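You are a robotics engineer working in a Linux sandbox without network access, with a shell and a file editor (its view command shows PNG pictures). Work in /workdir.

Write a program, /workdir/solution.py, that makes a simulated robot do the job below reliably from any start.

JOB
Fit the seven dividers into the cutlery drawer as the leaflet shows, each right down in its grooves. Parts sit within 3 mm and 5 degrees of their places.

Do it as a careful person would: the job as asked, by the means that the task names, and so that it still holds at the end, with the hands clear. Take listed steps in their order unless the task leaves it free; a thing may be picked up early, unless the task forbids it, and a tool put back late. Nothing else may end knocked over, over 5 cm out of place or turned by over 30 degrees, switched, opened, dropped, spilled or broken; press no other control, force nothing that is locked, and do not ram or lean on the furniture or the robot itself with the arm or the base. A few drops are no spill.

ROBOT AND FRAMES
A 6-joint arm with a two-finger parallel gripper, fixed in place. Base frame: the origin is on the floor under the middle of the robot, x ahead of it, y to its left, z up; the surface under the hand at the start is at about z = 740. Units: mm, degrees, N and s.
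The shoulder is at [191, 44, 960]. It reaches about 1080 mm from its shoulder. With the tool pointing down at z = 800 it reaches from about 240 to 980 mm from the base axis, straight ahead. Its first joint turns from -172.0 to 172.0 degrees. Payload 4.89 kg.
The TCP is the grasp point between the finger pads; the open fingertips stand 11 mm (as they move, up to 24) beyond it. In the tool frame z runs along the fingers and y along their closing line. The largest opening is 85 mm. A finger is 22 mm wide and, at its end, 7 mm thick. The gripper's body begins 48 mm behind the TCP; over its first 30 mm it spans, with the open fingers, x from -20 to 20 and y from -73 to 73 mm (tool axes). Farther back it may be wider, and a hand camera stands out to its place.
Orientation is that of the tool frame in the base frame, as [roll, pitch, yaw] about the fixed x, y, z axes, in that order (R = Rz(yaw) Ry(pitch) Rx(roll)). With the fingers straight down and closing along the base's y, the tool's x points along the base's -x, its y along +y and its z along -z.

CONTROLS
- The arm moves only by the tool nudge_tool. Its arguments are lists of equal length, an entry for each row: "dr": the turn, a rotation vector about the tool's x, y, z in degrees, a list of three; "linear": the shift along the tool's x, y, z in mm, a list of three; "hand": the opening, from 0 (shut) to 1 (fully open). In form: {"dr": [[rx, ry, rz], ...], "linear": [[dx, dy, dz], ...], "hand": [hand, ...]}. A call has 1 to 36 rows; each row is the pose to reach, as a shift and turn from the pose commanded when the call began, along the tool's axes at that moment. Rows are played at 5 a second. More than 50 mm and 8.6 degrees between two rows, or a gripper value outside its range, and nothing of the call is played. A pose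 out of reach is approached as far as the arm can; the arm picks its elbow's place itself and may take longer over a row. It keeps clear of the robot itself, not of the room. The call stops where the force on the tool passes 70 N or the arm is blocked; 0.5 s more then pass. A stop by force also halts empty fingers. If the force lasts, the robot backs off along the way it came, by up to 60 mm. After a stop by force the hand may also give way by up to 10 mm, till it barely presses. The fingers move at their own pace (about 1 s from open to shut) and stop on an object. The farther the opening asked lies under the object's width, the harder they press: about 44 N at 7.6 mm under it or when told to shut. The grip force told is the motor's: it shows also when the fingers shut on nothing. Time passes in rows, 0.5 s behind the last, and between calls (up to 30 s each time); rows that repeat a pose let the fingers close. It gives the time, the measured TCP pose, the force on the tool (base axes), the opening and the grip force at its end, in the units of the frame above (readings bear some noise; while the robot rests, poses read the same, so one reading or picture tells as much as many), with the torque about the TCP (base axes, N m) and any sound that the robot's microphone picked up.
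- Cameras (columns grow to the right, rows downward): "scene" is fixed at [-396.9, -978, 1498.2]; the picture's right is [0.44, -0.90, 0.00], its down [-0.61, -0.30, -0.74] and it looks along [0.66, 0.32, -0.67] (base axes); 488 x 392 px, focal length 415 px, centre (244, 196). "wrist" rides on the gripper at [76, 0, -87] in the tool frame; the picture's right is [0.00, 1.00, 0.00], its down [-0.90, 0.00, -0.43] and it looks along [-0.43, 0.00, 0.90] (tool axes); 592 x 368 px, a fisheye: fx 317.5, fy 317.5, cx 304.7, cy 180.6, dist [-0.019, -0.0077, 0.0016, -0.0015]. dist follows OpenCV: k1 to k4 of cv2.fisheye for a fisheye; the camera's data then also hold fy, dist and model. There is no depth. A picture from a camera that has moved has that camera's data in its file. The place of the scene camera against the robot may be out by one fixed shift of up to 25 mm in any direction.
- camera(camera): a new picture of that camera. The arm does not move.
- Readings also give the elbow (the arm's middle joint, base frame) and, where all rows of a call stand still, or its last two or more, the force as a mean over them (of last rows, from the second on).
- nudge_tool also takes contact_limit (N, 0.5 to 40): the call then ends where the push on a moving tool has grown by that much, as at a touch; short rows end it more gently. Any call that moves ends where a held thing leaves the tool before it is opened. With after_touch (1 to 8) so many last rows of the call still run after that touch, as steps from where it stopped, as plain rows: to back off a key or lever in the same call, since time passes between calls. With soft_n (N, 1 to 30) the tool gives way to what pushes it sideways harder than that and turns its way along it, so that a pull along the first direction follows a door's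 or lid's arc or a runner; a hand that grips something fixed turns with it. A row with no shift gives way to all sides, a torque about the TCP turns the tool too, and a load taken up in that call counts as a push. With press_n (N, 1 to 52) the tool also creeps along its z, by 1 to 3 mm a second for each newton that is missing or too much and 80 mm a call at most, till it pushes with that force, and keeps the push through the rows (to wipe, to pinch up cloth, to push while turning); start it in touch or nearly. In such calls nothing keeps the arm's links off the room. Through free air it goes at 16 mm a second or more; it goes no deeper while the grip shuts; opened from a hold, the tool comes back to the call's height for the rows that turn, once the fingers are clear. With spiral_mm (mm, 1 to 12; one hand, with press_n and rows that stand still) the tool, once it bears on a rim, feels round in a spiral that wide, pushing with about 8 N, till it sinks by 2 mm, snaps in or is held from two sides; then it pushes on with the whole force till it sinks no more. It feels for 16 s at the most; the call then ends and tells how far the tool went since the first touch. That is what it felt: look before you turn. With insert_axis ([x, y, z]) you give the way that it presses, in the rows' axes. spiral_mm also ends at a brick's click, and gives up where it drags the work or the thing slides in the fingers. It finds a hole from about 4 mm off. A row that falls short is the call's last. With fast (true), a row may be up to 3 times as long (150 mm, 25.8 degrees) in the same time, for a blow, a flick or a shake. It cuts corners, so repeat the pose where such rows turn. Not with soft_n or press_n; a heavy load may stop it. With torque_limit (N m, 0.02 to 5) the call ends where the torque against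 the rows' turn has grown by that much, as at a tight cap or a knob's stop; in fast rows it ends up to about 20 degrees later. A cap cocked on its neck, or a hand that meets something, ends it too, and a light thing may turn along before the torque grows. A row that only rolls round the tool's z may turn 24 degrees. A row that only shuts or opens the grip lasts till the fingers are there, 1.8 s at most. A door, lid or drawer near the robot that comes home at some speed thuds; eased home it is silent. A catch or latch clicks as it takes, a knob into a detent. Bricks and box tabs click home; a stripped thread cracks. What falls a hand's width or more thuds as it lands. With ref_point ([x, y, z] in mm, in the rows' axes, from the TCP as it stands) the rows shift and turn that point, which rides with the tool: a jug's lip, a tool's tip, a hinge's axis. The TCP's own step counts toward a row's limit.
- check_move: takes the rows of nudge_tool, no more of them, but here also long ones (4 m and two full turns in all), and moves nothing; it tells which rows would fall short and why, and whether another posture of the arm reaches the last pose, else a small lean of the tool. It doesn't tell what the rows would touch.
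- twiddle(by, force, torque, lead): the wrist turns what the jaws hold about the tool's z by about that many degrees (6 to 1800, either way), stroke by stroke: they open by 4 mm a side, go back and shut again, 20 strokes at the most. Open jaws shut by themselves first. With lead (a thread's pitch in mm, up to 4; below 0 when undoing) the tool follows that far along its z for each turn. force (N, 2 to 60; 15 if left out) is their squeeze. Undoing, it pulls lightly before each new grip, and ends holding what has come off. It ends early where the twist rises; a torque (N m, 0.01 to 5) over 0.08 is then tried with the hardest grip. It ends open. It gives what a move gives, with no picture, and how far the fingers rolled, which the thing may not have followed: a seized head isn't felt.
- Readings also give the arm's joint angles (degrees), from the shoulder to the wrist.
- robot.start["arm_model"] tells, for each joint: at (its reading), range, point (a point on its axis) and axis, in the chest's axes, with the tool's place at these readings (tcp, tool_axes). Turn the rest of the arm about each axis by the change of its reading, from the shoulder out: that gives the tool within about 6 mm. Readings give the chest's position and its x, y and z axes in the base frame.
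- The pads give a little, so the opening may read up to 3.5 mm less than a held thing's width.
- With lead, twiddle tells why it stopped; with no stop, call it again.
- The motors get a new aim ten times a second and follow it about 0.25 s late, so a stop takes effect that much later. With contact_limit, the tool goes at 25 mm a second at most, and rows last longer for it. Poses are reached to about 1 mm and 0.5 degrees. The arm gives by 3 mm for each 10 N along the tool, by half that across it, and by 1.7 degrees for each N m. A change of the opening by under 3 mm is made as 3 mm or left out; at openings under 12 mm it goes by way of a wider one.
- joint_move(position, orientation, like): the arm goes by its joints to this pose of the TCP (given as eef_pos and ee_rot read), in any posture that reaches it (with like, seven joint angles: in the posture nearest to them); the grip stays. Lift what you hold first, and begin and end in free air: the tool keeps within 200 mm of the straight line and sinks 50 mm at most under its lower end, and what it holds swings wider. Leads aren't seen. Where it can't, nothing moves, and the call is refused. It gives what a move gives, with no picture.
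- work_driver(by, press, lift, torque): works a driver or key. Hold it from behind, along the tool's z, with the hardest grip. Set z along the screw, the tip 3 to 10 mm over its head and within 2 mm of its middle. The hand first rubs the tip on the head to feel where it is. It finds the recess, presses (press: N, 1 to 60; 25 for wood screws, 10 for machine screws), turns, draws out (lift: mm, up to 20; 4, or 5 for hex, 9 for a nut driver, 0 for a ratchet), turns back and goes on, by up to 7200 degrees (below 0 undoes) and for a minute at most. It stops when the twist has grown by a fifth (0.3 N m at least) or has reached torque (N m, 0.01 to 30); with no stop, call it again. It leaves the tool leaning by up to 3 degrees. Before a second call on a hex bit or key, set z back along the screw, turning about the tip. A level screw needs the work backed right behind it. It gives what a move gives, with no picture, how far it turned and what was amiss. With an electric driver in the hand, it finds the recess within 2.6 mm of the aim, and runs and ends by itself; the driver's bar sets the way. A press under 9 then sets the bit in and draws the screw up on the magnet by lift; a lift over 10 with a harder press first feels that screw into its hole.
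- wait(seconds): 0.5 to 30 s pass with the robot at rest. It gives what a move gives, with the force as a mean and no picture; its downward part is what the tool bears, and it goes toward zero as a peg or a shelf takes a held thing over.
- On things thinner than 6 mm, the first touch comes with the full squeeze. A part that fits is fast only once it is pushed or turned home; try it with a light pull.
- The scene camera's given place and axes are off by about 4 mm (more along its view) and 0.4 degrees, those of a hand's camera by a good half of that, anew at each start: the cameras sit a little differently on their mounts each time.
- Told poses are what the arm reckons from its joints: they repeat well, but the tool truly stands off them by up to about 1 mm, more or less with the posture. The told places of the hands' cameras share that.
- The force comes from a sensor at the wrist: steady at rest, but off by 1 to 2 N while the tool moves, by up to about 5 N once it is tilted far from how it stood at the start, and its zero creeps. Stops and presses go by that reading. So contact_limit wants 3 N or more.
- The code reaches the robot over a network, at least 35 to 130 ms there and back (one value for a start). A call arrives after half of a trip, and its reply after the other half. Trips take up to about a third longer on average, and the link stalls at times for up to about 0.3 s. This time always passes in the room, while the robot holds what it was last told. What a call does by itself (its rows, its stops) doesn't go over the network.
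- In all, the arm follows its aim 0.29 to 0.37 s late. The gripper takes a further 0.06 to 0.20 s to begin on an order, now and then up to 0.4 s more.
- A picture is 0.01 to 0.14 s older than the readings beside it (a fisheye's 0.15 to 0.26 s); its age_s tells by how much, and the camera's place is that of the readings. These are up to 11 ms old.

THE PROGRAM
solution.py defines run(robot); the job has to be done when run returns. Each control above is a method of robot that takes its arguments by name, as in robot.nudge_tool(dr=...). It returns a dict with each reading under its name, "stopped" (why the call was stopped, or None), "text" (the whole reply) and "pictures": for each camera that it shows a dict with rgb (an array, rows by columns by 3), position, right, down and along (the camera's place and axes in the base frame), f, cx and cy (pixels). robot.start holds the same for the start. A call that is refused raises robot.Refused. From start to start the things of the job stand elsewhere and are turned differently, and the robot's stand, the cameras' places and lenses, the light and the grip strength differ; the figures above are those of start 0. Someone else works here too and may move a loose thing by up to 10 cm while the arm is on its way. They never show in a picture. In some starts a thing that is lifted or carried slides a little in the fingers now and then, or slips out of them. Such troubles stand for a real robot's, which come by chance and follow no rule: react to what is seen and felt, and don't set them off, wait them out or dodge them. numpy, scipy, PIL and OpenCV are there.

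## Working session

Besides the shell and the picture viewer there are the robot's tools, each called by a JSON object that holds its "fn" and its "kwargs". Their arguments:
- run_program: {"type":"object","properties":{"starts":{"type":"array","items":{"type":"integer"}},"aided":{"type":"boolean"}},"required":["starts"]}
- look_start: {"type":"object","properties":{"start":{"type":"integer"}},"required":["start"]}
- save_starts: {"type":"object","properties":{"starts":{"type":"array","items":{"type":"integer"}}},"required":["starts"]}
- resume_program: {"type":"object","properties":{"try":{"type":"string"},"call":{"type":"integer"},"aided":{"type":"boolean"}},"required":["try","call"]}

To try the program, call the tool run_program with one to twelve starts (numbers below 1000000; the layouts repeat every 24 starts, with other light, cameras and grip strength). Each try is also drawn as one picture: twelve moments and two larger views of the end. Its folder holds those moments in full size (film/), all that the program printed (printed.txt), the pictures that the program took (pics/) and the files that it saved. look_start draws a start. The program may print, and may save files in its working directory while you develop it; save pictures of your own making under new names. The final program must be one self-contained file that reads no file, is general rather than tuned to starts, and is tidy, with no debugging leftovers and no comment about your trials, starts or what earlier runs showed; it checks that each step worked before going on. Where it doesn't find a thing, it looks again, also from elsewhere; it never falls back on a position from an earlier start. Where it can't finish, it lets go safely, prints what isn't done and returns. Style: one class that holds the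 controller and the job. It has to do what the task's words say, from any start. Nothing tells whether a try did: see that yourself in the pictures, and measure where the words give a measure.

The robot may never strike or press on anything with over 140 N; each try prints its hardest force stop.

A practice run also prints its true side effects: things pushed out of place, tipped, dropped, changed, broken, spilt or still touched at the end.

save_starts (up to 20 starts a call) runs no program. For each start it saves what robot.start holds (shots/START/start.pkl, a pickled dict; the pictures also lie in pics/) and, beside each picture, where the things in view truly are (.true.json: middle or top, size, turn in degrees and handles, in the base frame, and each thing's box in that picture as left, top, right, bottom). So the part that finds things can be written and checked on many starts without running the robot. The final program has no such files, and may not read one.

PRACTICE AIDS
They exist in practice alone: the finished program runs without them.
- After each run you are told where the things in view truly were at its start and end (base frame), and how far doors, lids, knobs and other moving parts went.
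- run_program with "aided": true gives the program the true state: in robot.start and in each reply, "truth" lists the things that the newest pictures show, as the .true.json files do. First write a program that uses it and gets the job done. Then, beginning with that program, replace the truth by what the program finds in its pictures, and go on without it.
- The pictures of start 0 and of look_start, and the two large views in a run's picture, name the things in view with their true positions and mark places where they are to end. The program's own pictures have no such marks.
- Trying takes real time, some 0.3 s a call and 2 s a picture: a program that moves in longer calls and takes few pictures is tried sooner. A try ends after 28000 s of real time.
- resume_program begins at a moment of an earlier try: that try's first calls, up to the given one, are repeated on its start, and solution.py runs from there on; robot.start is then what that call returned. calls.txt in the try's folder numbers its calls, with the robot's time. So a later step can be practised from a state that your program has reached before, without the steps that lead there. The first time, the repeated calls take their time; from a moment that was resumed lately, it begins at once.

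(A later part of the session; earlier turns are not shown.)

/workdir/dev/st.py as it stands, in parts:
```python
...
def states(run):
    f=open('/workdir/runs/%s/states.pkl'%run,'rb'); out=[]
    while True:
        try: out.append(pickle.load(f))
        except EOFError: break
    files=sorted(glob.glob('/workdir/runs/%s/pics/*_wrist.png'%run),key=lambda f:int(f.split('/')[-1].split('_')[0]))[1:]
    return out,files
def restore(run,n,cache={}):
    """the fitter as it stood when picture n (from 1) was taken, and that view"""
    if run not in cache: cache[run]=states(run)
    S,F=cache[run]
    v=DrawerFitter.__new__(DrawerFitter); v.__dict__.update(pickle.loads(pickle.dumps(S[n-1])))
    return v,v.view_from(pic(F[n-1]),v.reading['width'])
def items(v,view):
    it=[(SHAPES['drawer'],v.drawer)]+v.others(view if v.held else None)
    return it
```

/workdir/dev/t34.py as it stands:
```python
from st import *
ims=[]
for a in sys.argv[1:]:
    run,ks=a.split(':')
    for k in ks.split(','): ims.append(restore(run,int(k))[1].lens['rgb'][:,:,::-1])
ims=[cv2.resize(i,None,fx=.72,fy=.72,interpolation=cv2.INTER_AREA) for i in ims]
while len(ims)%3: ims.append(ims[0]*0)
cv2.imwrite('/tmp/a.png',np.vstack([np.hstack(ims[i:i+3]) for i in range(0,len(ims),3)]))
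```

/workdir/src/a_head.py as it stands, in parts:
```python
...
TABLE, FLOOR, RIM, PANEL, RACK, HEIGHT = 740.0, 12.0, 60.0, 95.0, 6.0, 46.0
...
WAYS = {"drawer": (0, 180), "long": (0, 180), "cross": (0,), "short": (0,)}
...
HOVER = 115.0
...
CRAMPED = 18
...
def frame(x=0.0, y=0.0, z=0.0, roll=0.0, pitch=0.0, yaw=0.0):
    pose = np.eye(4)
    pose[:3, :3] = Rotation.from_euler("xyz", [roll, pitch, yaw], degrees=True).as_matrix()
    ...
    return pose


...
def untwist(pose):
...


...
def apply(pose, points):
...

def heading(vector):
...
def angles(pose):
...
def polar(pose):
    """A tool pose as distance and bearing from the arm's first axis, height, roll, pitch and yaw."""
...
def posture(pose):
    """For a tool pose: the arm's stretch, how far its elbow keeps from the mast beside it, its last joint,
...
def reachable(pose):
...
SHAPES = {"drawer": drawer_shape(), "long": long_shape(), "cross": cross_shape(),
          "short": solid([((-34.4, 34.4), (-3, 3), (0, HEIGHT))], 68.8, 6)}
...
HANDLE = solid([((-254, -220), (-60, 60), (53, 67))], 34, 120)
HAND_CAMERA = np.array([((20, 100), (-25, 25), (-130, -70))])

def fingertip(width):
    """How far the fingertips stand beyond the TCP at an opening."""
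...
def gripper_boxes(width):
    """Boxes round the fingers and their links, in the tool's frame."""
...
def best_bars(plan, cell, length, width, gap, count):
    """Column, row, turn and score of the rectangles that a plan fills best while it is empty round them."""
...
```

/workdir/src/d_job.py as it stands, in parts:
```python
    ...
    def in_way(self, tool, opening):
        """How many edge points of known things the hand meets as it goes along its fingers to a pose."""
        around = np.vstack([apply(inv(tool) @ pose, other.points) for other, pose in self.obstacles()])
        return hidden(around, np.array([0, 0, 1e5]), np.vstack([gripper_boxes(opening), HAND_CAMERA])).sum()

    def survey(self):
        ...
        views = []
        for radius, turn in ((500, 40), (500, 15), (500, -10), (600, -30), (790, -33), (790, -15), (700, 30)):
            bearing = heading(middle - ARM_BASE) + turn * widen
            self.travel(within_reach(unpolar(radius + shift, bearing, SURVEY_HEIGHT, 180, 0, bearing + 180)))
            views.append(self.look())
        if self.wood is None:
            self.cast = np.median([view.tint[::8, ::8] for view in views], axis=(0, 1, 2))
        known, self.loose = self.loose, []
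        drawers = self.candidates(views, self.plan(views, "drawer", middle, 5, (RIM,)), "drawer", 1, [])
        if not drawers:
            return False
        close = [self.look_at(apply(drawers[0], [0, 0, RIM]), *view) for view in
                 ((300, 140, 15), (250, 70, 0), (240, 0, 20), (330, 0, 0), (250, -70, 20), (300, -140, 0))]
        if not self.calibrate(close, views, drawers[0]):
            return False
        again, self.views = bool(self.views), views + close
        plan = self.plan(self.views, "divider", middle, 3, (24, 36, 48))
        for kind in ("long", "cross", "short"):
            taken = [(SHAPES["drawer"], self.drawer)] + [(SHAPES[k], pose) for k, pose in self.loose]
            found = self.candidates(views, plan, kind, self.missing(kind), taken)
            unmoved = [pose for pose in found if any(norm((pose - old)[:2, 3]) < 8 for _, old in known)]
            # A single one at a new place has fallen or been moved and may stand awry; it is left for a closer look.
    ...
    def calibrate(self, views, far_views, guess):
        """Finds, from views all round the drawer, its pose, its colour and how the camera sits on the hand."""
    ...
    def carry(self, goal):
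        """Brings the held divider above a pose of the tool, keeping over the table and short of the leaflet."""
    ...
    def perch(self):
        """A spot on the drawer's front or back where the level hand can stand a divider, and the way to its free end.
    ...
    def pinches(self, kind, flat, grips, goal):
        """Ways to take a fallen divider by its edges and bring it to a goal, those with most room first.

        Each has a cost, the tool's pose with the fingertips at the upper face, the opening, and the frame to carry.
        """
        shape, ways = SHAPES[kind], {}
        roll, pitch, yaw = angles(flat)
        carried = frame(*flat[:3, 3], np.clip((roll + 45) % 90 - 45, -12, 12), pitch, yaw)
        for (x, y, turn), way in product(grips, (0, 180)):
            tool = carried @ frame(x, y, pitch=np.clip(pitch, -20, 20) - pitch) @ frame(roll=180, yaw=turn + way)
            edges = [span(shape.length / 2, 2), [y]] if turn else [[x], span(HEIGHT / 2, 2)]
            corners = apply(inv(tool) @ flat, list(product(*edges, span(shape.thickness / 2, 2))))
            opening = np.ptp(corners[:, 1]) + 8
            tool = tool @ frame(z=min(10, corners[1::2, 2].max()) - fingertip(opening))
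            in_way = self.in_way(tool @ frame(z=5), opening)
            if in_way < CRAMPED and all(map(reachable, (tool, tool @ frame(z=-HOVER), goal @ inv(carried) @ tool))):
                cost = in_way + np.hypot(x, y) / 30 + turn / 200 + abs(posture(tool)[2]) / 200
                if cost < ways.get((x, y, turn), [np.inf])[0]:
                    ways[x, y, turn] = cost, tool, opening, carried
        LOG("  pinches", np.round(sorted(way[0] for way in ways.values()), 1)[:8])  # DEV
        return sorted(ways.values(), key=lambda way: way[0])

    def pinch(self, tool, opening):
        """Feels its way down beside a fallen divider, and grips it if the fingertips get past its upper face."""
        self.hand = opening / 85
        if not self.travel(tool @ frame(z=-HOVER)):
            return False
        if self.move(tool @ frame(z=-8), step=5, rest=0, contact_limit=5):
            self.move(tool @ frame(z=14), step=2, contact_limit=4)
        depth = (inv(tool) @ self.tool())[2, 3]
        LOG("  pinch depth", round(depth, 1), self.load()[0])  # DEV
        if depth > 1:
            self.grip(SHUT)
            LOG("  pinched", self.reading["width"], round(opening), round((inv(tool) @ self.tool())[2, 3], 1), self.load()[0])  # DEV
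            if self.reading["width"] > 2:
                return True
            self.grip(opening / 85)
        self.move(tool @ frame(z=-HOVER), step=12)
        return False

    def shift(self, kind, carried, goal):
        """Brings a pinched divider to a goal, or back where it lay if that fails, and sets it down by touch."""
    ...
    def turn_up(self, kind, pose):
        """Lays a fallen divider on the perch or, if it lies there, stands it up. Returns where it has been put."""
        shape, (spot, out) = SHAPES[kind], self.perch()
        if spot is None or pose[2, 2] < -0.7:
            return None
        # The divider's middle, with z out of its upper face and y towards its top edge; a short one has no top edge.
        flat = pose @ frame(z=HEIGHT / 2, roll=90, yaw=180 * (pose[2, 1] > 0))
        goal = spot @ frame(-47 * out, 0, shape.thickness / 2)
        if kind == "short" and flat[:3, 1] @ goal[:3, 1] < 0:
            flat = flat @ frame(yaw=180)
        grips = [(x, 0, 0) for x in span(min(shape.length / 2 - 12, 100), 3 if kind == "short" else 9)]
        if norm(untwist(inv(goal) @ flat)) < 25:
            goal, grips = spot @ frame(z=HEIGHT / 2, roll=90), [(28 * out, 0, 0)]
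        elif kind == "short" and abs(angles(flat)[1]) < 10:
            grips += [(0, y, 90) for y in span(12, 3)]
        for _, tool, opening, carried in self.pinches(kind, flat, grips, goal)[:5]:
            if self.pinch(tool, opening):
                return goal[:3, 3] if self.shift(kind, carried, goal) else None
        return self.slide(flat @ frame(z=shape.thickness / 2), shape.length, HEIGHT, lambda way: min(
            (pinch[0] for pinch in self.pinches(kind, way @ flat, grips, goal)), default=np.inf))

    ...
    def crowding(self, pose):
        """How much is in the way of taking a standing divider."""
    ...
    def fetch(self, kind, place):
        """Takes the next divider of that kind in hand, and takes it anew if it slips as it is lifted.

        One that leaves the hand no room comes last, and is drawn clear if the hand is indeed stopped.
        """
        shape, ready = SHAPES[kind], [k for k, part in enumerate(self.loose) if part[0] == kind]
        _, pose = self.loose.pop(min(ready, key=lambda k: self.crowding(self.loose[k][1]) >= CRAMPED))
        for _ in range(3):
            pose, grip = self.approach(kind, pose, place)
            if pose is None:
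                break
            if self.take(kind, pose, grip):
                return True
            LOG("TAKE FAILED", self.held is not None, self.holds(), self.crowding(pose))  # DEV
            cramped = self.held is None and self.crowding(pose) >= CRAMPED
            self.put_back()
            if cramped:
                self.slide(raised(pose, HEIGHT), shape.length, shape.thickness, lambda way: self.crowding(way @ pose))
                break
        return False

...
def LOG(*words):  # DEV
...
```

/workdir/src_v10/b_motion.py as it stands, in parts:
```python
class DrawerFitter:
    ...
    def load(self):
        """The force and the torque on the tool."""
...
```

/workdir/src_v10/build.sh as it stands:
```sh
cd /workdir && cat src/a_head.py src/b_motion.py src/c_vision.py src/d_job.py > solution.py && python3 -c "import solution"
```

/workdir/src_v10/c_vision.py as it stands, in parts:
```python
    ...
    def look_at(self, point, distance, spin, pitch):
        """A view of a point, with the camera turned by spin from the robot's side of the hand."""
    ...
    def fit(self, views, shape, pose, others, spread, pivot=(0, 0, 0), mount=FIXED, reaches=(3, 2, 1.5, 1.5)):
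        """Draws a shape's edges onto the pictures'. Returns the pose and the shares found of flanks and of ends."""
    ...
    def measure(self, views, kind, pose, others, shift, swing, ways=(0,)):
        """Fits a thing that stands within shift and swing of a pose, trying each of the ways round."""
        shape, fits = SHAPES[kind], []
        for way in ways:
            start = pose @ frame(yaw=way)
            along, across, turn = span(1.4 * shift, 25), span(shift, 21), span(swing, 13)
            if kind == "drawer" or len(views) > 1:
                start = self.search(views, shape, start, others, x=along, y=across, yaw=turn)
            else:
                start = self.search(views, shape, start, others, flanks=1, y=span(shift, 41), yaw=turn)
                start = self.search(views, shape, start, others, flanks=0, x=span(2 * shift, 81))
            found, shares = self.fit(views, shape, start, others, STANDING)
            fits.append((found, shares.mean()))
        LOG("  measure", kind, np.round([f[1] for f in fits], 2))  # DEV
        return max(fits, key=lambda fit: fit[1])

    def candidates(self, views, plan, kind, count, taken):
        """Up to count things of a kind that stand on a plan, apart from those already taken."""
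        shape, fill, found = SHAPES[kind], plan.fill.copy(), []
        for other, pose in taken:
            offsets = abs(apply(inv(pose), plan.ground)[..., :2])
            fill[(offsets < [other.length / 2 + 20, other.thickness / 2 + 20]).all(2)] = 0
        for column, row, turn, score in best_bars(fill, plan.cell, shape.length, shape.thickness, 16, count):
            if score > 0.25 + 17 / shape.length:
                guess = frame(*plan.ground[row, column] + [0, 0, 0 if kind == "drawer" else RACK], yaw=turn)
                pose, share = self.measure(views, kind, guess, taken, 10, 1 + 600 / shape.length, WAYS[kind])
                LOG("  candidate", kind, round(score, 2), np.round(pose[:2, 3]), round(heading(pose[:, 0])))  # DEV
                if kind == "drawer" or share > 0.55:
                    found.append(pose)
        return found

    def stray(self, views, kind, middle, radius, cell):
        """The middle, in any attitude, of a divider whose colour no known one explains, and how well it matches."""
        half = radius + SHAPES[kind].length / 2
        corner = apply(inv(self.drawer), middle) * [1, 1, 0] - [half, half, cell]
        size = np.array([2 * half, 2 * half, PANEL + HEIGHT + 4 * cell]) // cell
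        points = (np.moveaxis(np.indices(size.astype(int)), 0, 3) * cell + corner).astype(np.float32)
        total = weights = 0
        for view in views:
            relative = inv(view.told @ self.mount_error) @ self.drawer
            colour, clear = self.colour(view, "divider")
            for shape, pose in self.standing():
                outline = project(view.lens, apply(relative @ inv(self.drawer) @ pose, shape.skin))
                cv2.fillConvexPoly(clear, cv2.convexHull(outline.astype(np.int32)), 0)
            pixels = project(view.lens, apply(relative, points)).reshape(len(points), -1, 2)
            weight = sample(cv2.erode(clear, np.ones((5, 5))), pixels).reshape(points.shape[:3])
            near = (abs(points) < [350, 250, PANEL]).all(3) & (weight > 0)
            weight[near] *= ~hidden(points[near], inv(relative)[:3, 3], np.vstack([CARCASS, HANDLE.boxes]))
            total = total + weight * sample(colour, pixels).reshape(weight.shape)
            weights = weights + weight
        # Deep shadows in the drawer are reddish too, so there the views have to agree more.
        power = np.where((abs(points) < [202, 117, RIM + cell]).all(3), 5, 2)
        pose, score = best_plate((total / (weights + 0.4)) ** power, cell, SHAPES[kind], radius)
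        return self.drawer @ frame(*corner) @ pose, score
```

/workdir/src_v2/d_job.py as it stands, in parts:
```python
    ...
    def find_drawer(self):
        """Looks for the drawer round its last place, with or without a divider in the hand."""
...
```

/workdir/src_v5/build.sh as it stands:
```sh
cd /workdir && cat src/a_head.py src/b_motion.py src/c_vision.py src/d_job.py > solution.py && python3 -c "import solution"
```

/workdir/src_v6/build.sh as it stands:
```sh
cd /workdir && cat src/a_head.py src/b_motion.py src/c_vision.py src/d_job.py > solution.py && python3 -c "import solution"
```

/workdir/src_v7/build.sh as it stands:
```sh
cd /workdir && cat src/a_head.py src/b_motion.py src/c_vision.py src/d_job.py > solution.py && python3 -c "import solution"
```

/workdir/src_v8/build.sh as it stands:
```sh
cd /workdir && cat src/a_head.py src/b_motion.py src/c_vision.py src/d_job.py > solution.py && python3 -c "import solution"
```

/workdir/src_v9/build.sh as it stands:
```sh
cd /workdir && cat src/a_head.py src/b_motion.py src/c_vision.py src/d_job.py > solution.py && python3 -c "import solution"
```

```bash
cd /workdir && awk '/DROP at 10/{n++} n>=1' runs/049_start7/log.txt | grep -vE "^  (off|refined|measure|candidate)|^     " | cut -c1-250 | awk '/^  pic/{printf "%s ", $2; next} {print}' | head -50; echo; awk '/===== short/{n++} n>=4' runs/049_start4/log.txt | grep -vE "^  (off|refined|measure|candidate)|^     " | cut -c1-250 | awk '/^  pic/{printf "%s ", $2; next} {print}' | head -24
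```

```text
DROP at 10 of 20
AGAIN
154 155 156 157 158 159 160 161 162 163 164 165 166 calibrated [-0.54 -0.04  3.4   0.   -0.17 -0.11] [ 262.7 -473.5  740. ] [0.93 0.92 0.93 0.94 0.93 0.93]
167 168   check [0.31 0.94] [0.1 0.2 1.  0.1 0.3 0.9]
RECOVER short 0.33 [ 425. -394.  821.] [-171.   59.   80.]
169 170 171 172 173 174   drawer 0.94 [ 0.1 -0.1 -0.3 -0.  -0.  -0. ]
  located short 0.3 [[0.85, 0.93], [0.85, 0.93], [0.85, 0.93], [0.85, 0.93]] [ 441.9 -392.2  786.5] [ -69.9  -89.6 -157.2] coarse [ 443. -391.  788.] [94. 85. 50.]
  truth [442.0, -393.0, 787.0] -137.0 90 [752.0, 821.0] in drawer frame [-184.   70.   47.]
  pinches []
  pinches []
  pinches []
  ways []
AGAIN
175 176 177 178 179 180 181 182 183 184 185 186 187 calibrated [-0.14 -0.28  3.41 -0.04 -0.2  -0.13] [ 262.8 -473.5  740. ] [0.94 0.91 0.95 0.94 0.95 0.91]
188 189   check [0.28 0.88] [-0.2  0.2  1.2 -0.2  0.2  1.6]
RECOVER short 0.48 [ 445. -391.  787.] [-186.   71.   47.]
190 191 192 193 194 195   drawer 0.93 [ 0.4 -0.2 -0.3 -0.  -0.  -0. ]
  located short 0.27 [[0.87, 0.92], [0.87, 0.92], [0.87, 0.92], [0.87, 0.92]] [ 441.6 -392.   786.3] [-85.1  89.8  47.7] coarse [ 441. -390.  790.] [ -96.  -87. -129.]
  truth [442.0, -393.0, 787.0] -137.0 90 [752.0, 821.0] in drawer frame [-184.   70.   47.]
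  pinches []
  pinches []
  pinches []
  ways []
AGAIN
196 197 198 199 200 201 202 203 204 205 206 207 208 calibrated [-0.42  0.1   3.37  0.02 -0.12 -0.35] [ 262.7 -473.6  740. ] [0.93 0.94 0.95 0.95 0.92 0.95]
209 210   check [0.26 0.88] [0.1 0.1 0.8 0.1 0.1 0.6]
RECOVER short 0.45 [ 428. -396.  820.] [-171.   62.   80.]
211 212 213 214 215 216   drawer 0.93 [ 0.1 -0.4 -0.1 -0.  -0.  -0. ]
  located short 0.24 [[0.85, 0.85], [0.85, 0.85], [0.85, 0.85], [0.85, 0.85]] [ 441.8 -392.3  786.4] [ -5.  -89.5 137.9] coarse [ 441. -393.  803.] [ 81. -87.  55.]
  truth [442.0, -393.0, 787.0] -137.0 90 [752.0, 821.0] in drawer frame [-184.   70.   47.]
  pinches []
  pinches []
  pinches []
  ways []
AGAIN
217 218 219 220 221 222 223 224 225 226 227 228 229 calibrated [-0.51 -0.02  3.43  0.   -0.14 -0.29] [ 262.7 -473.5  740. ] [0.92 0.93 0.95 0.94 0.93 0.94]
230 231   check [0.28 0.94] [-0.2  0.1  1.5 -0.2  0.2  1.3]
RECOVER short 0.5 [ 495. -338.  762.] [-260.   68.   22.]
232 233 234 235 236 237   drawer 0.92 [ 0.1 -0.2 -0.3 -0.  -0.  -0. ]
  located short 0.36 [[0.95, 0.91], [0.95, 0.91], [0.95, 0.91], [0.95, 0.91]] [ 496.5 -336.4  762.4] [ -0.3   0.1 -49.5] coarse [ 497. -338.  765.] [ -2.  -1. -49.]
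  truth [497.0, -337.0, 763.0] -139.0 0 [740.0, 786.0] in drawer frame [-262.   69.   23.]
238 short STOP stopped in row 9: the force on the tool changed by as much as was asked; the commanded pose now lies on the row's line, as far along as the tool got : 32.0 | grasp_force: 0.1 | joint angles: [-51.3, 24.2, 0.0, 114.0, 138.4, 90.9, -1.6] | elbow: 
TAKE FAILED False False 39
  ways [7]
  slide [-50.   4.   0.] 2.0 [-261.   83.   46.] [-180.   -0.  176.]
STOP stopped in row 11: the force on the tool changed by as much as was asked; the commanded pose now lies on the row's line, as far along as the tool got : 0.0 | grasp_force: 34.0 | joint angles: [-51.8, 25.9, 0.0, 111.8, 137.6, 89.5, 87.1] | elbow:
  slide from [ 0.7 -0.4  1.1  0.1  0.5 -0.3] [-0.1  0.4  0.4]
  pressed [-1.27  1.59  5.33]
  slide to [49.9  0.1  3.   0.1  0.5 -0.3] [-0.57  0.61 -0.06]
AGAIN

===== short [-130.   -73.6] 1061.0
149 short 150   held 0.8 0.92 [-0.12 -0.18  0.08 -0.    0.04 -0.  ] 6.1
151   held 0.89 0.69 [-0.58  0.08 -0.12  0.   -0.1  -0.  ] 6.1
STOP stopped in row 10: the held thing left the tool; the commanded pose is now the measured one ] | ft_torque: [-0.09, 0.03, -0.01] | width: 0.0 | grasp_force: 23.9 | joint angles: [-64.5, 18.2, 0.0, 101.8, 119.9, 89.9, -6.5] | elbow: [124.1, -117.1
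AGAIN
152 153 154 155 156 157 158 159 160 161 162 163 164 calibrated [-0.29 -0.7  -2.48 -0.35 -0.08  0.22] [ 265.5 -538.2  740. ] [0.93 0.97 0.93 0.96 0.95 0.97]
165 166   check [0.12 0.68] [-0.6  1.3  3.  -0.6  1.3  3.6]
RECOVER short 0.52 [ 466. -448.  762.] [207. -73.  22.]
167 168 169 170 171 172   drawer 0.89 [-0.5  0.3 -0.1  0.   0.  -0. ]
  located short 0.71 [[0.9, 0.92], [0.9, 0.92], [0.9, 0.92], [0.9, 0.92]] [ 464.7 -440.8  780. ] [ 29.4  53.9 -26.9] coarse [ 465. -440.  778.] [ 30.  56. -26.]
  truth [465.0, -442.0, 780.0] -141.0 59 [739.0, 821.0] in drawer frame [211. -67.  40.]
  pinches []
  pinches []
  pinches []
  pinches []
  ways []
AGAIN
173 174 175 176 177 178 179 180 181 182 183 184 185 calibrated [-0.77 -0.71 -2.54 -0.38  0.04 -0.05] [ 265.6 -538.3  740. ] [0.94 0.97 0.93 0.96 0.91 0.96]
186 187   check [0.1  0.81] [1.3 0.4 5.5 1.3 0.4 4.8]
RECOVER short 0.55 [ 466. -443.  774.] [211. -68.  34.]
188 189 190 191 192 193   drawer 0.89 [-0.6  0.4  0.1  0.   0.  -0. ]
  located short 0.68 [[0.91, 0.91], [0.91, 0.91], [0.91, 0.91], [0.91, 0.91]] [ 464.6 -440.8  780.3] [-29.1 -54.  153.1] coarse [ 465. -441.  777.] [ 24.  53. -31.]
  truth [465.0, -442.0, 780.0] -141.0 59 [739.0, 821.0] in drawer frame [211. -67.  40.]
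  pinches []
```

```bash
cd /workdir/dev && cat st.py; python3 t34.py 049_start11:251,253,254,256,258,260 2>&1 | tail -3
```

```text
from off import *
import pickle
def states(run):
    f=open('/workdir/runs/%s/states.pkl'%run,'rb'); out=[]
    while True:
        try: out.append(pickle.load(f))
        except EOFError: break
    files=sorted(glob.glob('/workdir/runs/%s/pics/*_wrist.png'%run),key=lambda f:int(f.split('/')[-1].split('_')[0]))[1:]
    return out,files
def restore(run,n,cache={}):
    """the fitter as it stood when picture n (from 1) was taken, and that view"""
    if run not in cache: cache[run]=states(run)
    S,F=cache[run]
    v=DrawerFitter.__new__(DrawerFitter); v.__dict__.update(pickle.loads(pickle.dumps(S[n-1])))
    return v,v.view_from(pic(F[n-1]),v.reading['width'])
def items(v,view):
    it=[(SHAPES['drawer'],v.drawer)]+v.others(view if v.held else None)
    return it
```

View /tmp/a.png

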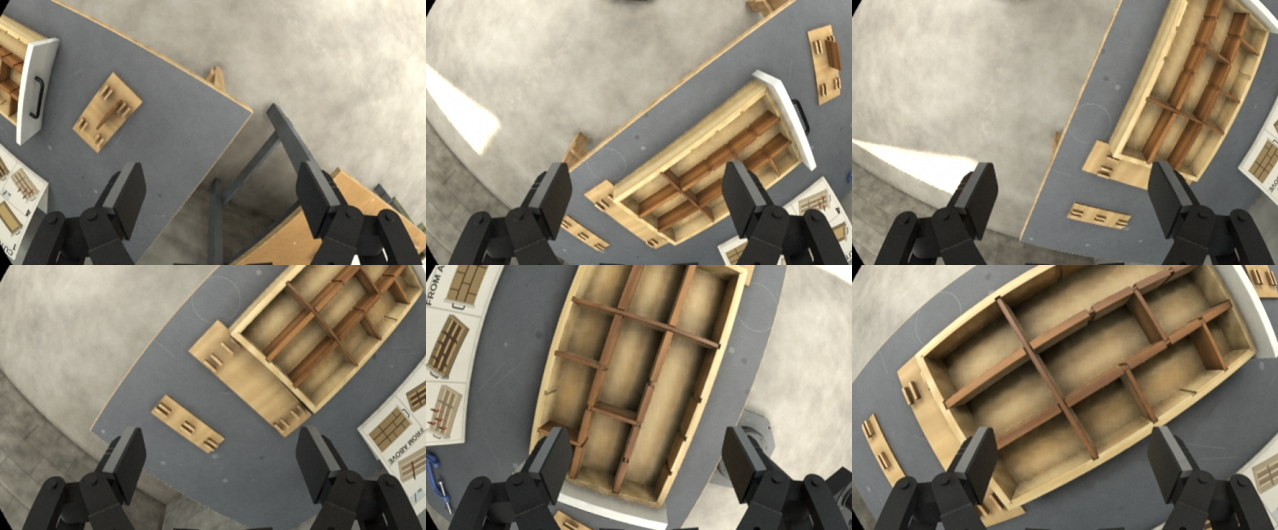

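```bash
cd /workdir && for r in 020 021 025 033 035 047 048 049 041 036 037; do printf "%s: " $r; for d in runs/${r}_*; do printf "%s:%s " ${d##*start} $(grep -c "left the tool" $d/log.txt); done; echo; done; grep -h -B3 "left the tool" runs/049_start{1,4,7,11}/log.txt | grep -E "held|STOP|pinched" | cut -c1-100 | head -40
```

```text
020: 113:0 114:1 115:0 116:0 117:0 118:0 119:0 120:0 121:0 122:0 123:0 124:0 
021: 120:0 125:0 126:1 127:0 128:0 129:1 130:0 131:2 132:1 133:0 134:1 135:0 
025: 136:0 137:0 138:0 139:2 140:0 141:0 142:0 143:0 144:1 145:1 146:1 147:1 
033: 148:0 149:0 150:0 151:0 152:0 153:0 154:0 155:0 156:0 157:1 158:0 159:0 
035: 160:0 161:0 162:0 163:0 164:0 165:0 166:1 167:0 168:0 169:0 170:0 171:0 
047: 172:0 173:0 174:0 175:0 176:0 177:0 178:0 179:0 180:1 181:0 182:0 183:0 
048: 19:0 2:2 9:0 
049: 1:3 11:2 14:0 20:0 4:2 7:3 
041: 12:1 19:0 3:0 5:2 
036: 12:1 23:0 8:2 
037: 23:0 8:0 
  held 0.8 0.77 [-0.92 -0.15 -0.08 -0.    0.02 -0.  ] 6.0
STOP stopped in row 6: the held thing left the tool; the commanded pose is now the measured one : [-
STOP stopped in row 10: the force on the tool changed by as much as was asked; the commanded pose no
  pinched 45.9 54 5.5 [-0.8   0.97  2.69]
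STOP stopped in row 5: the held thing left the tool; the commanded pose is now the measured one .1, 
  held 0.54 0.69 [-1.42 -0.   -0.01  0.   -0.   -0.  ] 6.0
STOP stopped in row 5: the held thing left the tool; the commanded pose is now the measured one  [-0
  held 0.85 0.85 [-0.04 -0.16  0.09 -0.    0.04  0.  ] 6.1
STOP stopped in row 6: the held thing left the tool; the commanded pose is now the measured one e: [
  held 0.89 0.69 [-0.58  0.08 -0.12  0.   -0.1  -0.  ] 6.1
STOP stopped in row 10: the held thing left the tool; the commanded pose is now the measured one ] |
  pinched 46.0 54 13.2 [-0.76  0.51  2.16]
STOP stopped in row 7: the held thing left the tool; the commanded pose is now the measured one ft_f
  pinched 46.0 54 14.0 [-0.37 -0.22  0.64]
STOP stopped in row 13: the held thing left the tool; the commanded pose is now the measured one  [-
  held 0.83 0.85 [ 0.01 -0.19 -0.04  0.   -0.03 -0.  ] 6.0
STOP stopped in row 8: the held thing left the tool; the commanded pose is now the measured one 4] |
STOP stopped in row 8: the force on the tool changed by as much as was asked; the commanded pose now
STOP stopped in row 1: the held thing left the tool; the commanded pose is now the measured one : [2
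  held 0.66 0.77 [-1.03  0.14 -0.   -0.    0.06 -0.  ] 6.0
STOP stopped in row 5: the held thing left the tool; the commanded pose is now the measured one ce: 
```

```bash
cd /workdir && sh src/build.sh && cd dev && cat off.py | head -30 && cat > t60.py <<'E'
from st import *
import time,sys
def truth_drawer(run,n):
    S,F=states(run)
    for s in S[n-1:]:
        for t in s['truth'] or []:
            if 'drawer' in t['name']: return t
for run,n in [('049_start11',251),('049_start11',308),('049_start4',1),('049_start7',217)]:
    v,_=restore(run,n+7); views=[restore(run,k)[1] for k in range(n,n+7)]
    if v.cast is None: v.cast=np.median([view.tint[::8, ::8] for view in views], axis=(0, 1, 2))
    S,F=states(run); true=S[n+13]['drawer']
    print(run,n,np.round(true[:2,3]),round(heading(true[:,0])))
    for dx,dy in [(0,0),(22,0),(-20,15),(45,5),(10,-24)]:
        t0=time.time(); g=true@frame(dx,dy,yaw=1)
        p,s=v.measure(views,'drawer',g,[],25,2.5,WAYS['drawer'])
        print('  ',dx,dy,np.round(untwist(inv(true)@p)[[0,1,5]],1),round(s,2),round(time.time()-t0,1))
E
python3 t60.py; rm -f log.txt
```

```text
import sys,glob,json,time; sys.path.insert(0,'/workdir/dev')
import numpy as np, cv2
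from truth import layout
sys.path.insert(0,'/workdir'); import solution; from solution import *
solution.LOG=lambda *a:None
def pic(f):
    c=json.load(open(f[:-4]+'.json')); c['rgb']=cv2.imread(f)[:,:,::-1].copy(); return c
def mk():
    solution.DUMP=lambda *a:None
    v=DrawerFitter.__new__(DrawerFitter); v.mount_error=np.eye(4); v.seated=[]; v.held=None; v.cast=np.zeros(2)
    m=np.eye(4); a=np.array([-0.4286,0,0.9035]); r=np.array([0,1.,0]); m[:3,:3]=np.c_[r,np.cross(a,r),a]; m[:3,3]=[76,0,-86.6]; v.told_mount=m
    return v
def draw(v,view,items,box=None,sc=2):
    im=cv2.resize(view.lens["rgb"][:,:,::-1].copy(),None,fx=sc,fy=sc,interpolation=cv2.INTER_CUBIC)
    cam=view.told@v.mount_error
    for i,(shape,pose) in enumerate(items):
        seen=np.ones(len(shape.points),bool)
        for b,w in [(view.fingers,view.tool)]+[(s.boxes,p) for s,p in items]:
            seen[seen]=~hidden(apply(inv(w)@pose,shape.skin[seen]),apply(inv(w),cam[:3,3]),b)
        for u in project(view.lens,apply(inv(cam)@pose,shape.points[seen])):
            cv2.circle(im,tuple(int(round(x)) for x in (u+.5)*sc-.5),1,[(0,0,255),(0,255,0),(255,255,0),(255,0,255)][i%4],-1)
    if box: im=im[box[1]*sc:box[3]*sc,box[0]*sc:box[2]*sc]
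    return im
np.set_printoptions(suppress=True,precision=2,linewidth=170)
049_start11 251 [ 281. -667.] -133
   0 0 [ 0.6 -0.1 -0. ] 0.93 1.3
   22 0 [ 0.6 -0.1 -0. ] 0.93 1.3
   -20 15 [ 0.6 -0.1 -0. ] 0.93 1.3
   45 5 [18.4 -0.1 -0. ] 0.62 1.3
   10 -24 [ 0.6 -0.1 -0. ] 0.93 1.3
049_start11 308 [ 281. -668.] -133
   0 0 [ 0.3  0.1 -0. ] 0.91 1.4
   22 0 [ 0.3  0.1 -0. ] 0.91 1.3
   -20 15 [ 0.3  0.1 -0. ] 0.91 1.4
   45 5 [18.   0.1 -0. ] 0.6 1.4
   10 -24 [ 0.3  0.1 -0. ] 0.91 1.4
049_start4 1 [ 265. -538.] 43
   0 0 [0.5 0.9 0.1] 0.87 1.2
   22 0 [0.5 0.9 0.1] 0.87 1.3
   -20 15 [0.5 0.9 0.1] 0.87 1.2
   45 5 [  12.     0.9 -179.9] 0.59 1.2
   10 -24 [0.5 0.9 0.1] 0.87 1.2
049_start7 217 [ 263. -474.] -135
   0 0 [ 0. -0.  0.] 0.92 1.1
   22 0 [ 0. -0.  0.] 0.92 1.1
   -20 15 [ 0. -0.  0.] 0.92 1.1
   45 5 [  11.6    0.  -180. ] 0.6 1.1
   10 -24 [ 0. -0.  0.] 0.92 1.1
```

```bash
cd /workdir && python3 - <<'E'
p='src/c_vision.py'; s=open(p).read()
a=s.index('    def candidates('); b=s.index('    def stray(')
s=s[:a]+'''    def find_drawer(self, views, middle):
        """The drawer is the largest patch of its colour, or most of that if a rack stands against it."""
        shape, plan = SHAPES["drawer"], self.plan(views, "drawer", middle, 5, (RIM,))
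        column, row, turn, score = best_bars(plan.fill, plan.cell, shape.length, shape.thickness, 16, 1)[0]
        guess = frame(*plan.ground[row, column], yaw=turn)
        fits = [self.measure(views, "drawer", guess @ frame(*step), [], 25, 3, WAYS["drawer"])
                for step in ((0, 0), (65, 0), (-65, 0), (0, 45), (0, -45))]
        LOG("  drawer patch", round(score, 2), np.round(guess[:2, 3]), turn)  # DEV
        return max(fits, key=lambda fit: fit[1])[0] if score > 0.2 else None

    def find_dividers(self, views, plan, kind, count, taken):
        """Up to count dividers of a kind that stand on a plan, apart from the things already taken."""
        shape, fill, found = SHAPES[kind], plan.fill.copy(), []
        for other, pose in taken:
            offsets = abs(apply(inv(pose), plan.ground)[..., :2])
            fill[(offsets < [other.length / 2 + 20, other.thickness / 2 + 20]).all(2)] = 0
        for column, row, turn, score in best_bars(fill, plan.cell, shape.length, shape.thickness, 16, count):
            if score > 0.25 + 17 / shape.length:
                guess = frame(*plan.ground[row, column] + [0, 0, RACK], yaw=turn)
                pose, share = self.measure(views, kind, guess, taken, 10, 1 + 600 / shape.length, WAYS[kind])
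                LOG("  candidate", kind, round(score, 2), np.round(pose[:2, 3]), round(heading(pose[:, 0])))  # DEV
                if share > 0.55:
                    found.append(pose)
        return found

'''+s[b:]
s=s.replace('''            if kind == "drawer" or len(views) > 1:''','''            if kind == "drawer" or len(views) > 1:''')
open(p,'w').write(s)
p='src/d_job.py'; s=open(p).read()
s=s.replace('''        drawers = self.candidates(views, self.plan(views, "drawer", middle, 5, (RIM,)), "drawer", 1, [])
        if not drawers:
            return False
        close = [self.look_at(apply(drawers[0], [0, 0, RIM]), *view) for view in''','''        guess = self.find_drawer(views, middle)
        if guess is None:
            return False
        close = [self.look_at(apply(guess, [0, 0, RIM]), *view) for view in''')
s=s.replace("self.calibrate(close, views, drawers[0])","self.calibrate(close, views, guess)").replace("self.candidates(","self.find_dividers(")
s=s.replace("cramped = self.held is None and self.crowding(pose) >= CRAMPED","cramped = self.held is None and self.crowding(pose) > 0")
open(p,'w').write(s)
E
sh src/build.sh; cd dev; cat > t61.py <<'E'
from st import *
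import sys
cases=[(d.split('/')[-1],1) for r in sys.argv[1:] for d in sorted(glob.glob('/workdir/runs/%s_*'%r))]+[('049_start11',251),('049_start11',270),('049_start11',289),('049_start11',308),('049_start11',328)]
for run,n in cases:
    S,F=states(run); v,_=restore(run,n+7,{}); C={}; views=[restore(run,k,C)[1] for k in range(n,n+7)]
    true=S[n+13]['drawer']
    scene=json.load(open(sorted(glob.glob('/workdir/runs/%s/pics/*scene.json'%run))[0])); middle=np.array(scene['position']); middle+=np.array(scene['along'])*(TABLE-middle[2])/scene['along'][2]
    p=v.find_drawer(views,middle)
    print(run[4:],np.round(untwist(inv(true)@p)[[0,1,5]],1),end=' | ',flush=True)
E
python3 t61.py 033 035 047
```

```text
start148 [-1.4  1.3  0. ] | start149 [ 1.5 -1.9 -0.3] | start150 [ 0.1 -2.8  0.1] | start151 [0.6 1.  0.1] | start152 [ 1.6  1.  -0.3] | start153 [ 3.8 -3.6 -0.1] | start154 [-0.   2.3  0. ] | start155 [ 0.9 -3.7 -0.7] | start156 [ 1.4  1.1 -0.5] | start157 [ 0.2 -0.9 -0.1] | start158 [ 1.3 -0.8  0.1] | start159 [-0.3 -3.5 -0. ] | start160 [-0.6 -3.3 -0. ] | start161 [-2.2 -5.7 -0.2] | start162 [-1.9  1.6 -0.2] | start163 [-0.1 -2.8 -0.1] | start164 [ 4.4 -0.2  0. ] | start165 [ 1.9 -1.1  0. ] | start166 [-0.1 -0.9 -0. ] | start167 [-0.8 -3.1  0.1] | start168 [ 2.8  0.3 -0. ] | start169 [-0.8 -3.  -0. ] | start170 [ 1.4 -3.3  0. ] | start171 [-0.2 -2.9  0.1] | start172 [-1.8  2.3 -0. ] | start173 [2.  1.5 0.1] | start174 [ 1.3 -0.6 -0.3] | start175 [ 0.8 -1.9 -0.2] | start176 [-1.4 -3.5  0.1] | start177 [ 1.7  0.1 -0. ] | start178 [-2.5  0.2  0.1] | start179 [ 4.7 -4.5 -0.1] | start180 [-0.2 -0.5  0. ] | start181 [ 2.1 -1.9 -0.2] | start182 [0.3 2.4 0.1] | start183 [-3.   1.4  0.1] | start11 [ 0.6 -0.1 -0. ] | start11 [ 0.2 -0.1 -0.1] | start11 [-0.1  0.1 -0. ] | start11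 [ 0.3  0.1 -0. ] | start11 [ 0.2  0.2 -0.1] | 
```

```bash
cd /workdir && cat dev/cont2.py; python3 - <<'E'
p='src/d_job.py'; s=open(p).read()
s=s.replace('''    def pinch(self, tool, opening):
        """Feels its way down beside a fallen divider, and grips it if the fingertips get past its upper face."""''','''    def face_grips(self, pose, goal):
        """Like pinches, but for a short divider that leans or stands on end, which is taken by its faces."""
        shape, opening, ways = SHAPES["short"], 18, {}
        for flip, way, turn, lean in product((0, 180), (0, 180), (0, 180), range(-90, 91, 15)):
            grip = frame(roll=180, yaw=way) @ frame(pitch=lean)
            edge = 1 / max(abs(grip[[0, 2], 2]) / [shape.length / 2, HEIGHT / 2])
            back = frame(z=4 - edge - fingertip(opening))
            tool = pose @ frame(z=HEIGHT / 2, roll=flip) @ grip @ back
            # The hand leans only so far at the goal; the divider tips over the rest of the way by itself.
            end = goal @ frame(roll=180, yaw=turn) @ frame(pitch=np.clip(lean, -60, 60)) @ back
            if tool[2, 2] < -0.65 and all(reachable(stop) and posture(stop)[3] > -0.5
                                          for stop in (tool, tool @ frame(z=-HOVER), end)):
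                cost = (self.in_way(tool @ frame(z=10), opening) + self.in_way(end, 58) + max(0, abs(lean) - 60) / 5
                        + 3 * (2 + tool[2, 2] + end[2, 2]) + abs(posture(tool)[2] - posture(end)[2]) / 200)
                if cost < ways.get((flip, lean), [CRAMPED])[0]:
                    ways[flip, lean] = cost, tool, opening, tool @ inv(end) @ goal, goal
        LOG("  face grips", [(k, round(w[0], 1)) for k, w in sorted(ways.items(), key=lambda way: way[1][0])][:6])  # DEV
        return sorted(ways.values(), key=lambda way: way[0])

    def pinch(self, tool, opening):
        """Feels its way down beside a fallen divider, and grips it if the fingertips get past its upper face."""''')
s=s.replace('''        Each has a cost, the tool's pose with the fingertips at the upper face, the opening, and the frame to carry.
''','''        Each has a cost, the tool's pose with the fingertips at the divider, the opening, the frame to carry, the goal.
''')
s=s.replace("ways[x, y, turn] = cost, tool, opening, carried\n","ways[x, y, turn] = cost, tool, opening, carried, goal\n")
s=s.replace('''        for _, tool, opening, carried in self.pinches(kind, flat, grips, goal)[:5]:
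            if self.pinch(tool, opening):
                return goal[:3, 3] if self.shift(kind, carried, goal) else None
''','''        steep = kind == "short" and abs(pose[2, 1]) < 0.65
        ways = self.face_grips(pose, spot @ frame(-47 * out, 0, HEIGHT / 2))[:3] if steep else []
        for _, tool, opening, carried, end in ways + self.pinches(kind, flat, grips, goal)[:5]:
            if self.pinch(tool, opening):
                return end[:3, 3] if self.shift(kind, carried, end) else None
''')
s=s.replace("np.vstack([gripper_boxes(opening), HAND_CAMERA])","np.vstack([gripper_boxes(opening), HAND_BACK])")
open(p,'w').write(s)
p='src/a_head.py'; s=open(p).read()
s=s.replace('HAND_CAMERA = np.array([((20, 100), (-25, 25), (-130, -70))])','''# The gripper's body and the camera on it, in the tool's frame.
HAND_BACK = np.array([((-42, 42), (-42, 42), (-200, -75)), ((20, 100), (-25, 25), (-130, -70))])''')
open(p,'w').write(s)
E
sh src/build.sh; cd dev; cat > t62.py <<'E'
from st import *
solution.LOG=print
for run,n,c,a in [('049_start4',172,[464.7,-440.8,780.],[29.4,53.9,-26.9]),('049_start7',174,[441.9,-392.2,786.5],[-69.9,-89.6,-157.2])]:
    v,_=restore(run,n)
    pose=frame(*c,*a)@frame(z=-23); spot,out=v.perch()
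    t0=time.time(); w=v.face_grips(pose,spot@frame(-47*out,0,HEIGHT/2)); print(time.time()-t0)
    for cost,tool,o,carried,goal in w[:3]:
        end=goal@inv(carried)@tool
        print(round(cost,1),np.round(apply(inv(v.drawer)@tool,[0,0,fingertip(18)])),np.round((inv(v.drawer)@tool)[:3,2],2),np.round((inv(v.drawer)@end)[:3,2],2),np.round(angles(inv(v.drawer)@end@inv(tool)@pose)),np.round(polar(tool)),np.round(polar(end)))
E
python3 t62.py
```

```text
def run(robot):  # DEV
    """goes on with the job from the state at picture PIC of RUN, beginning with a survey"""
    import pickle, json
    RUN, PIC = min(CASES, key=lambda c: abs(robot.start["clock"] - c[2]))[:2]
    f = open("/workdir/runs/%s/states.pkl" % RUN, "rb")
    for _ in range(PIC):
        state = pickle.load(f)
    v = DrawerFitter.__new__(DrawerFitter)
    v.slides = 0
    v.__dict__.update(state)
    v.robot, v.reading, v.views = robot, dict(state["reading"], **robot.start), []
    robot.start.setdefault("pictures", {})["scene"] = json.load(open("/workdir/runs/%s/pics/000_scene.json" % RUN))
    v.seated = STEPS[:len(v.seated)]
    v.views = [None]
    v.survey()
    for kind, place in STEPS[len(v.seated):]:
        LOG("=====", kind, place[:2, 3], v.reading["clock"])
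        ok = v.fit_divider(kind, place)
        LOG("RESULT", ok)
        print("RESULT", ok)
        if not ok:
            break
        v.seated.append((kind, place))


CASES = [("037_start23", 129, 894), ("037_start8", 113, 924)]
  face grips [((0, -60), np.float64(4.5)), ((0, 60), np.float64(4.6)), ((0, -45), np.float64(8.9)), ((0, 45), np.float64(9.0)), ((0, -30), np.float64(10.6)), ((0, 30), np.float64(10.9))]
0.29837894439697266
4.5 [201. -64.  74.] [ 0.28 -0.07 -0.96] [-0.    0.87 -0.5 ] [-0.  0. 90.] [595. -49. 838. 163.   2. 128.] [672. -87. 888. 180.  60. -47.]
4.6 [201. -64.  74.] [ 0.28 -0.07 -0.96] [ 0.    0.87 -0.5 ] [ 0.  0. 90.] [595. -49. 838. 197.  -2. -52.] [672. -87. 888. 180. -60. 133.]
8.9 [203. -71.  67.] [ 0.3   0.19 -0.93] [-0.    0.71 -0.71] [-0. -0. 90.] [609. -49. 830. 163. -12. 132.] [660. -87. 896. 180.  45. -47.]
  face grips [((180, 60), np.float64(12.0)), ((180, 75), np.float64(13.7)), ((180, 90), np.float64(16.5)), ((0, 90), np.float64(17.4))]
0.10346007347106934
12.0 [-185.   51.   77.] [ 0.01  0.5  -0.86] [-0.   -0.87 -0.5 ] [180.   0.  90.] [517. -46. 839. 180.  30. 133.] [461. -43. 888. 180. -60. 135.]
13.7 [-184.   61.   77.] [ 0.    0.26 -0.97] [-0.   -0.87 -0.5 ] [180. -15.  90.] [533. -46. 841. 180.  15. 133.] [458. -43. 886. 180. -60. 135.]
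16.5 [-184.   69.   77.] [-0.01  0.   -1.  ] [-0.   -0.87 -0.5 ] [180. -30.  90.] [547. -46. 842. 180.   0. 133.] [457. -43. 886. 180. -60. 135.]
```

```bash
cd /workdir && head -3 runs/049_start4/calls.txt; for c in 4:152 7:154 14:26; do s=${c%:*}; n=${c#*:}; echo start $s; grep -n camera runs/049_start$s/calls.txt | sed -n "${n}p" | cut -c1-120; done
```

```text
1 4.0 s nudge_tool
2 4.1 s camera
3 7.2 s nudge_tool
start 4
512:512 1085.8 s camera
start 7
529:529 1165.5 s camera
start 14
113:113 244.7 s camera
```

```bash
cd /workdir && sh src/build.sh && sed -i 's/^CASES = .*/CASES = [("049_start4", 152, 1085.8), ("049_start7", 154, 1165.5), ("049_start14", 26, 244.7)]/' dev/cont2.py && cat dev/cont2.py >> solution.py && python3 -c "import solution"
```

```text
(no output)
```

{"fn": "resume_program", "kwargs": {"try": "049_start4", "call": 512, "aided": true}}

```text
start 4: the program ran to its end; ended at 1423 s after 142 calls; force stops 0; side effects: none; picture: runs/050_start4/film.png
truly, at the start (base frame, mm): cutlery drawer middle [247.0, -558.0, 787.0], turned 43.0 degrees; long divider middle [74.0, -823.0, 769.0], turned -48.0 degrees; long divider middle [38.0, -855.0, 769.0], turned -48.0 degrees; cross divider middle [-62.0, -869.0, 769.0], turned -134.0 degrees; short divider middle [435.0, -209.0, 769.0], turned -154.0 degrees; short divider middle [483.0, -308.0, 769.0], turned -154.0 degrees; short divider middle [387.0, -233.0, 769.0], turned -154.0 degrees; short divider middle [434.0, -332.0, 769.0], turned -154.0 degrees; divider rack middle [435.0, -270.0, 749.0], turned -154.0 degrees
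truly, at the end (base frame, mm): cutlery drawer middle [247.0, -558.0, 787.0], turned 43.0 degrees; long divider middle [291.0, -566.0, 775.0], turned 43.0 degrees; long divider middle [241.0, -513.0, 775.0], turned 43.0 degrees; cross divider middle [316.0, -491.0, 775.0], turned -137.0 degrees; short divider middle [208.0, -493.0, 775.0], turned -136.0 degrees; short divider middle [222.0, -682.0, 775.0], turned 43.0 degrees; short divider middle [121.0, -576.0, 775.0], turned -136.0 degrees; short divider middle [215.0, -588.0, 775.0], turned -136.0 degrees; leaflet middle [532.0, -818.0, 873.0], turned -138.0 degrees; divider rack middle [56.0, -839.0, 749.0], turned -138.0 degrees; divider rack middle [435.0, -271.0, 749.0], turned -155.0 degrees; divider rack middle [-62.0, -869.0, 749.0], turned -134.0 degrees
RESULT True
```

{"fn": "resume_program", "kwargs": {"try": "049_start7", "call": 529, "aided": true}}

```text
start 7: the program ran to its end; ended at 2806 s after 667 calls; force stops 0; side effects: none; picture: runs/051_start7/film.png
truly, at the start (base frame, mm): cutlery drawer middle [282.0, -456.0, 787.0], turned -135.0 degrees; long divider middle [126.0, -727.0, 769.0], turned -46.0 degrees; long divider middle [91.0, -761.0, 769.0], turned -46.0 degrees; cross divider middle [-19.0, -838.0, 769.0], turned -165.0 degrees; short divider middle [564.0, -264.0, 769.0], turned -142.0 degrees; short divider middle [633.0, -350.0, 769.0], turned -142.0 degrees; short divider middle [522.0, -297.0, 769.0], turned -142.0 degrees; short divider middle [590.0, -384.0, 769.0], turned -142.0 degrees; divider rack middle [108.0, -744.0, 749.0], turned -136.0 degrees; divider rack middle [-19.0, -838.0, 749.0], turned -165.0 degrees
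truly, at the end (base frame, mm): cutlery drawer middle [282.0, -456.0, 787.0], turned -135.0 degrees; long divider middle [289.0, -500.0, 775.0], turned -135.0 degrees; long divider middle [237.0, -448.0, 775.0], turned -135.0 degrees; cross divider middle [213.0, -523.0, 775.0], turned -135.0 degrees; short divider middle [442.0, -393.0, 787.0], turned -137.0 degrees; short divider middle [312.0, -425.0, 775.0], turned -135.0 degrees; short divider middle [322.0, -519.0, 775.0], turned -135.0 degrees; divider rack middle [578.0, -324.0, 749.0], turned -142.0 degrees
RESULT True
RESULT False
```

{"fn": "resume_program", "kwargs": {"try": "049_start14", "call": 113, "aided": true}}

```text
start 14: the program ran to its end; ended at 1323 s after 403 calls; force stops 0; side effects: none; picture: runs/052_start14/film.png
truly, at the start (base frame, mm): cutlery drawer middle [238.0, -582.0, 787.0], turned -141.0 degrees; long divider middle [90.0, -834.0, 769.0], turned -48.0 degrees; long divider middle [54.0, -866.0, 769.0], turned -48.0 degrees; cross divider middle [-108.0, -864.0, 769.0], turned -168.0 degrees; short divider middle [535.0, -325.0, 769.0], turned -158.0 degrees; short divider middle [576.0, -427.0, 769.0], turned -158.0 degrees; short divider middle [485.0, -345.0, 769.0], turned -158.0 degrees; short divider middle [526.0, -447.0, 769.0], turned -158.0 degrees; divider rack middle [530.0, -386.0, 749.0], turned -158.0 degrees
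truly, at the end (base frame, mm): cutlery drawer middle [238.0, -582.0, 787.0], turned -141.0 degrees; long divider middle [240.0, -627.0, 775.0], turned -141.0 degrees; long divider middle [43.0, -722.0, 763.0], turned -50.0 degrees; cross divider middle [-108.0, -864.0, 769.0], turned -168.0 degrees; short divider middle [535.0, -325.0, 769.0], turned -158.0 degrees; short divider middle [576.0, -427.0, 769.0], turned -158.0 degrees; short divider middle [485.0, -345.0, 769.0], turned -158.0 degrees; short divider middle [526.0, -447.0, 769.0], turned -158.0 degrees; divider rack middle [73.0, -849.0, 749.0], turned -138.0 degrees; leaflet middle [554.0, -807.0, 873.0], turned -148.0 degrees; divider rack middle [530.0, -386.0, 749.0], turned -158.0 degrees; divider rack middle [-108.0, -864.0, 749.0], turned -168.0 degrees
RESULT False
```

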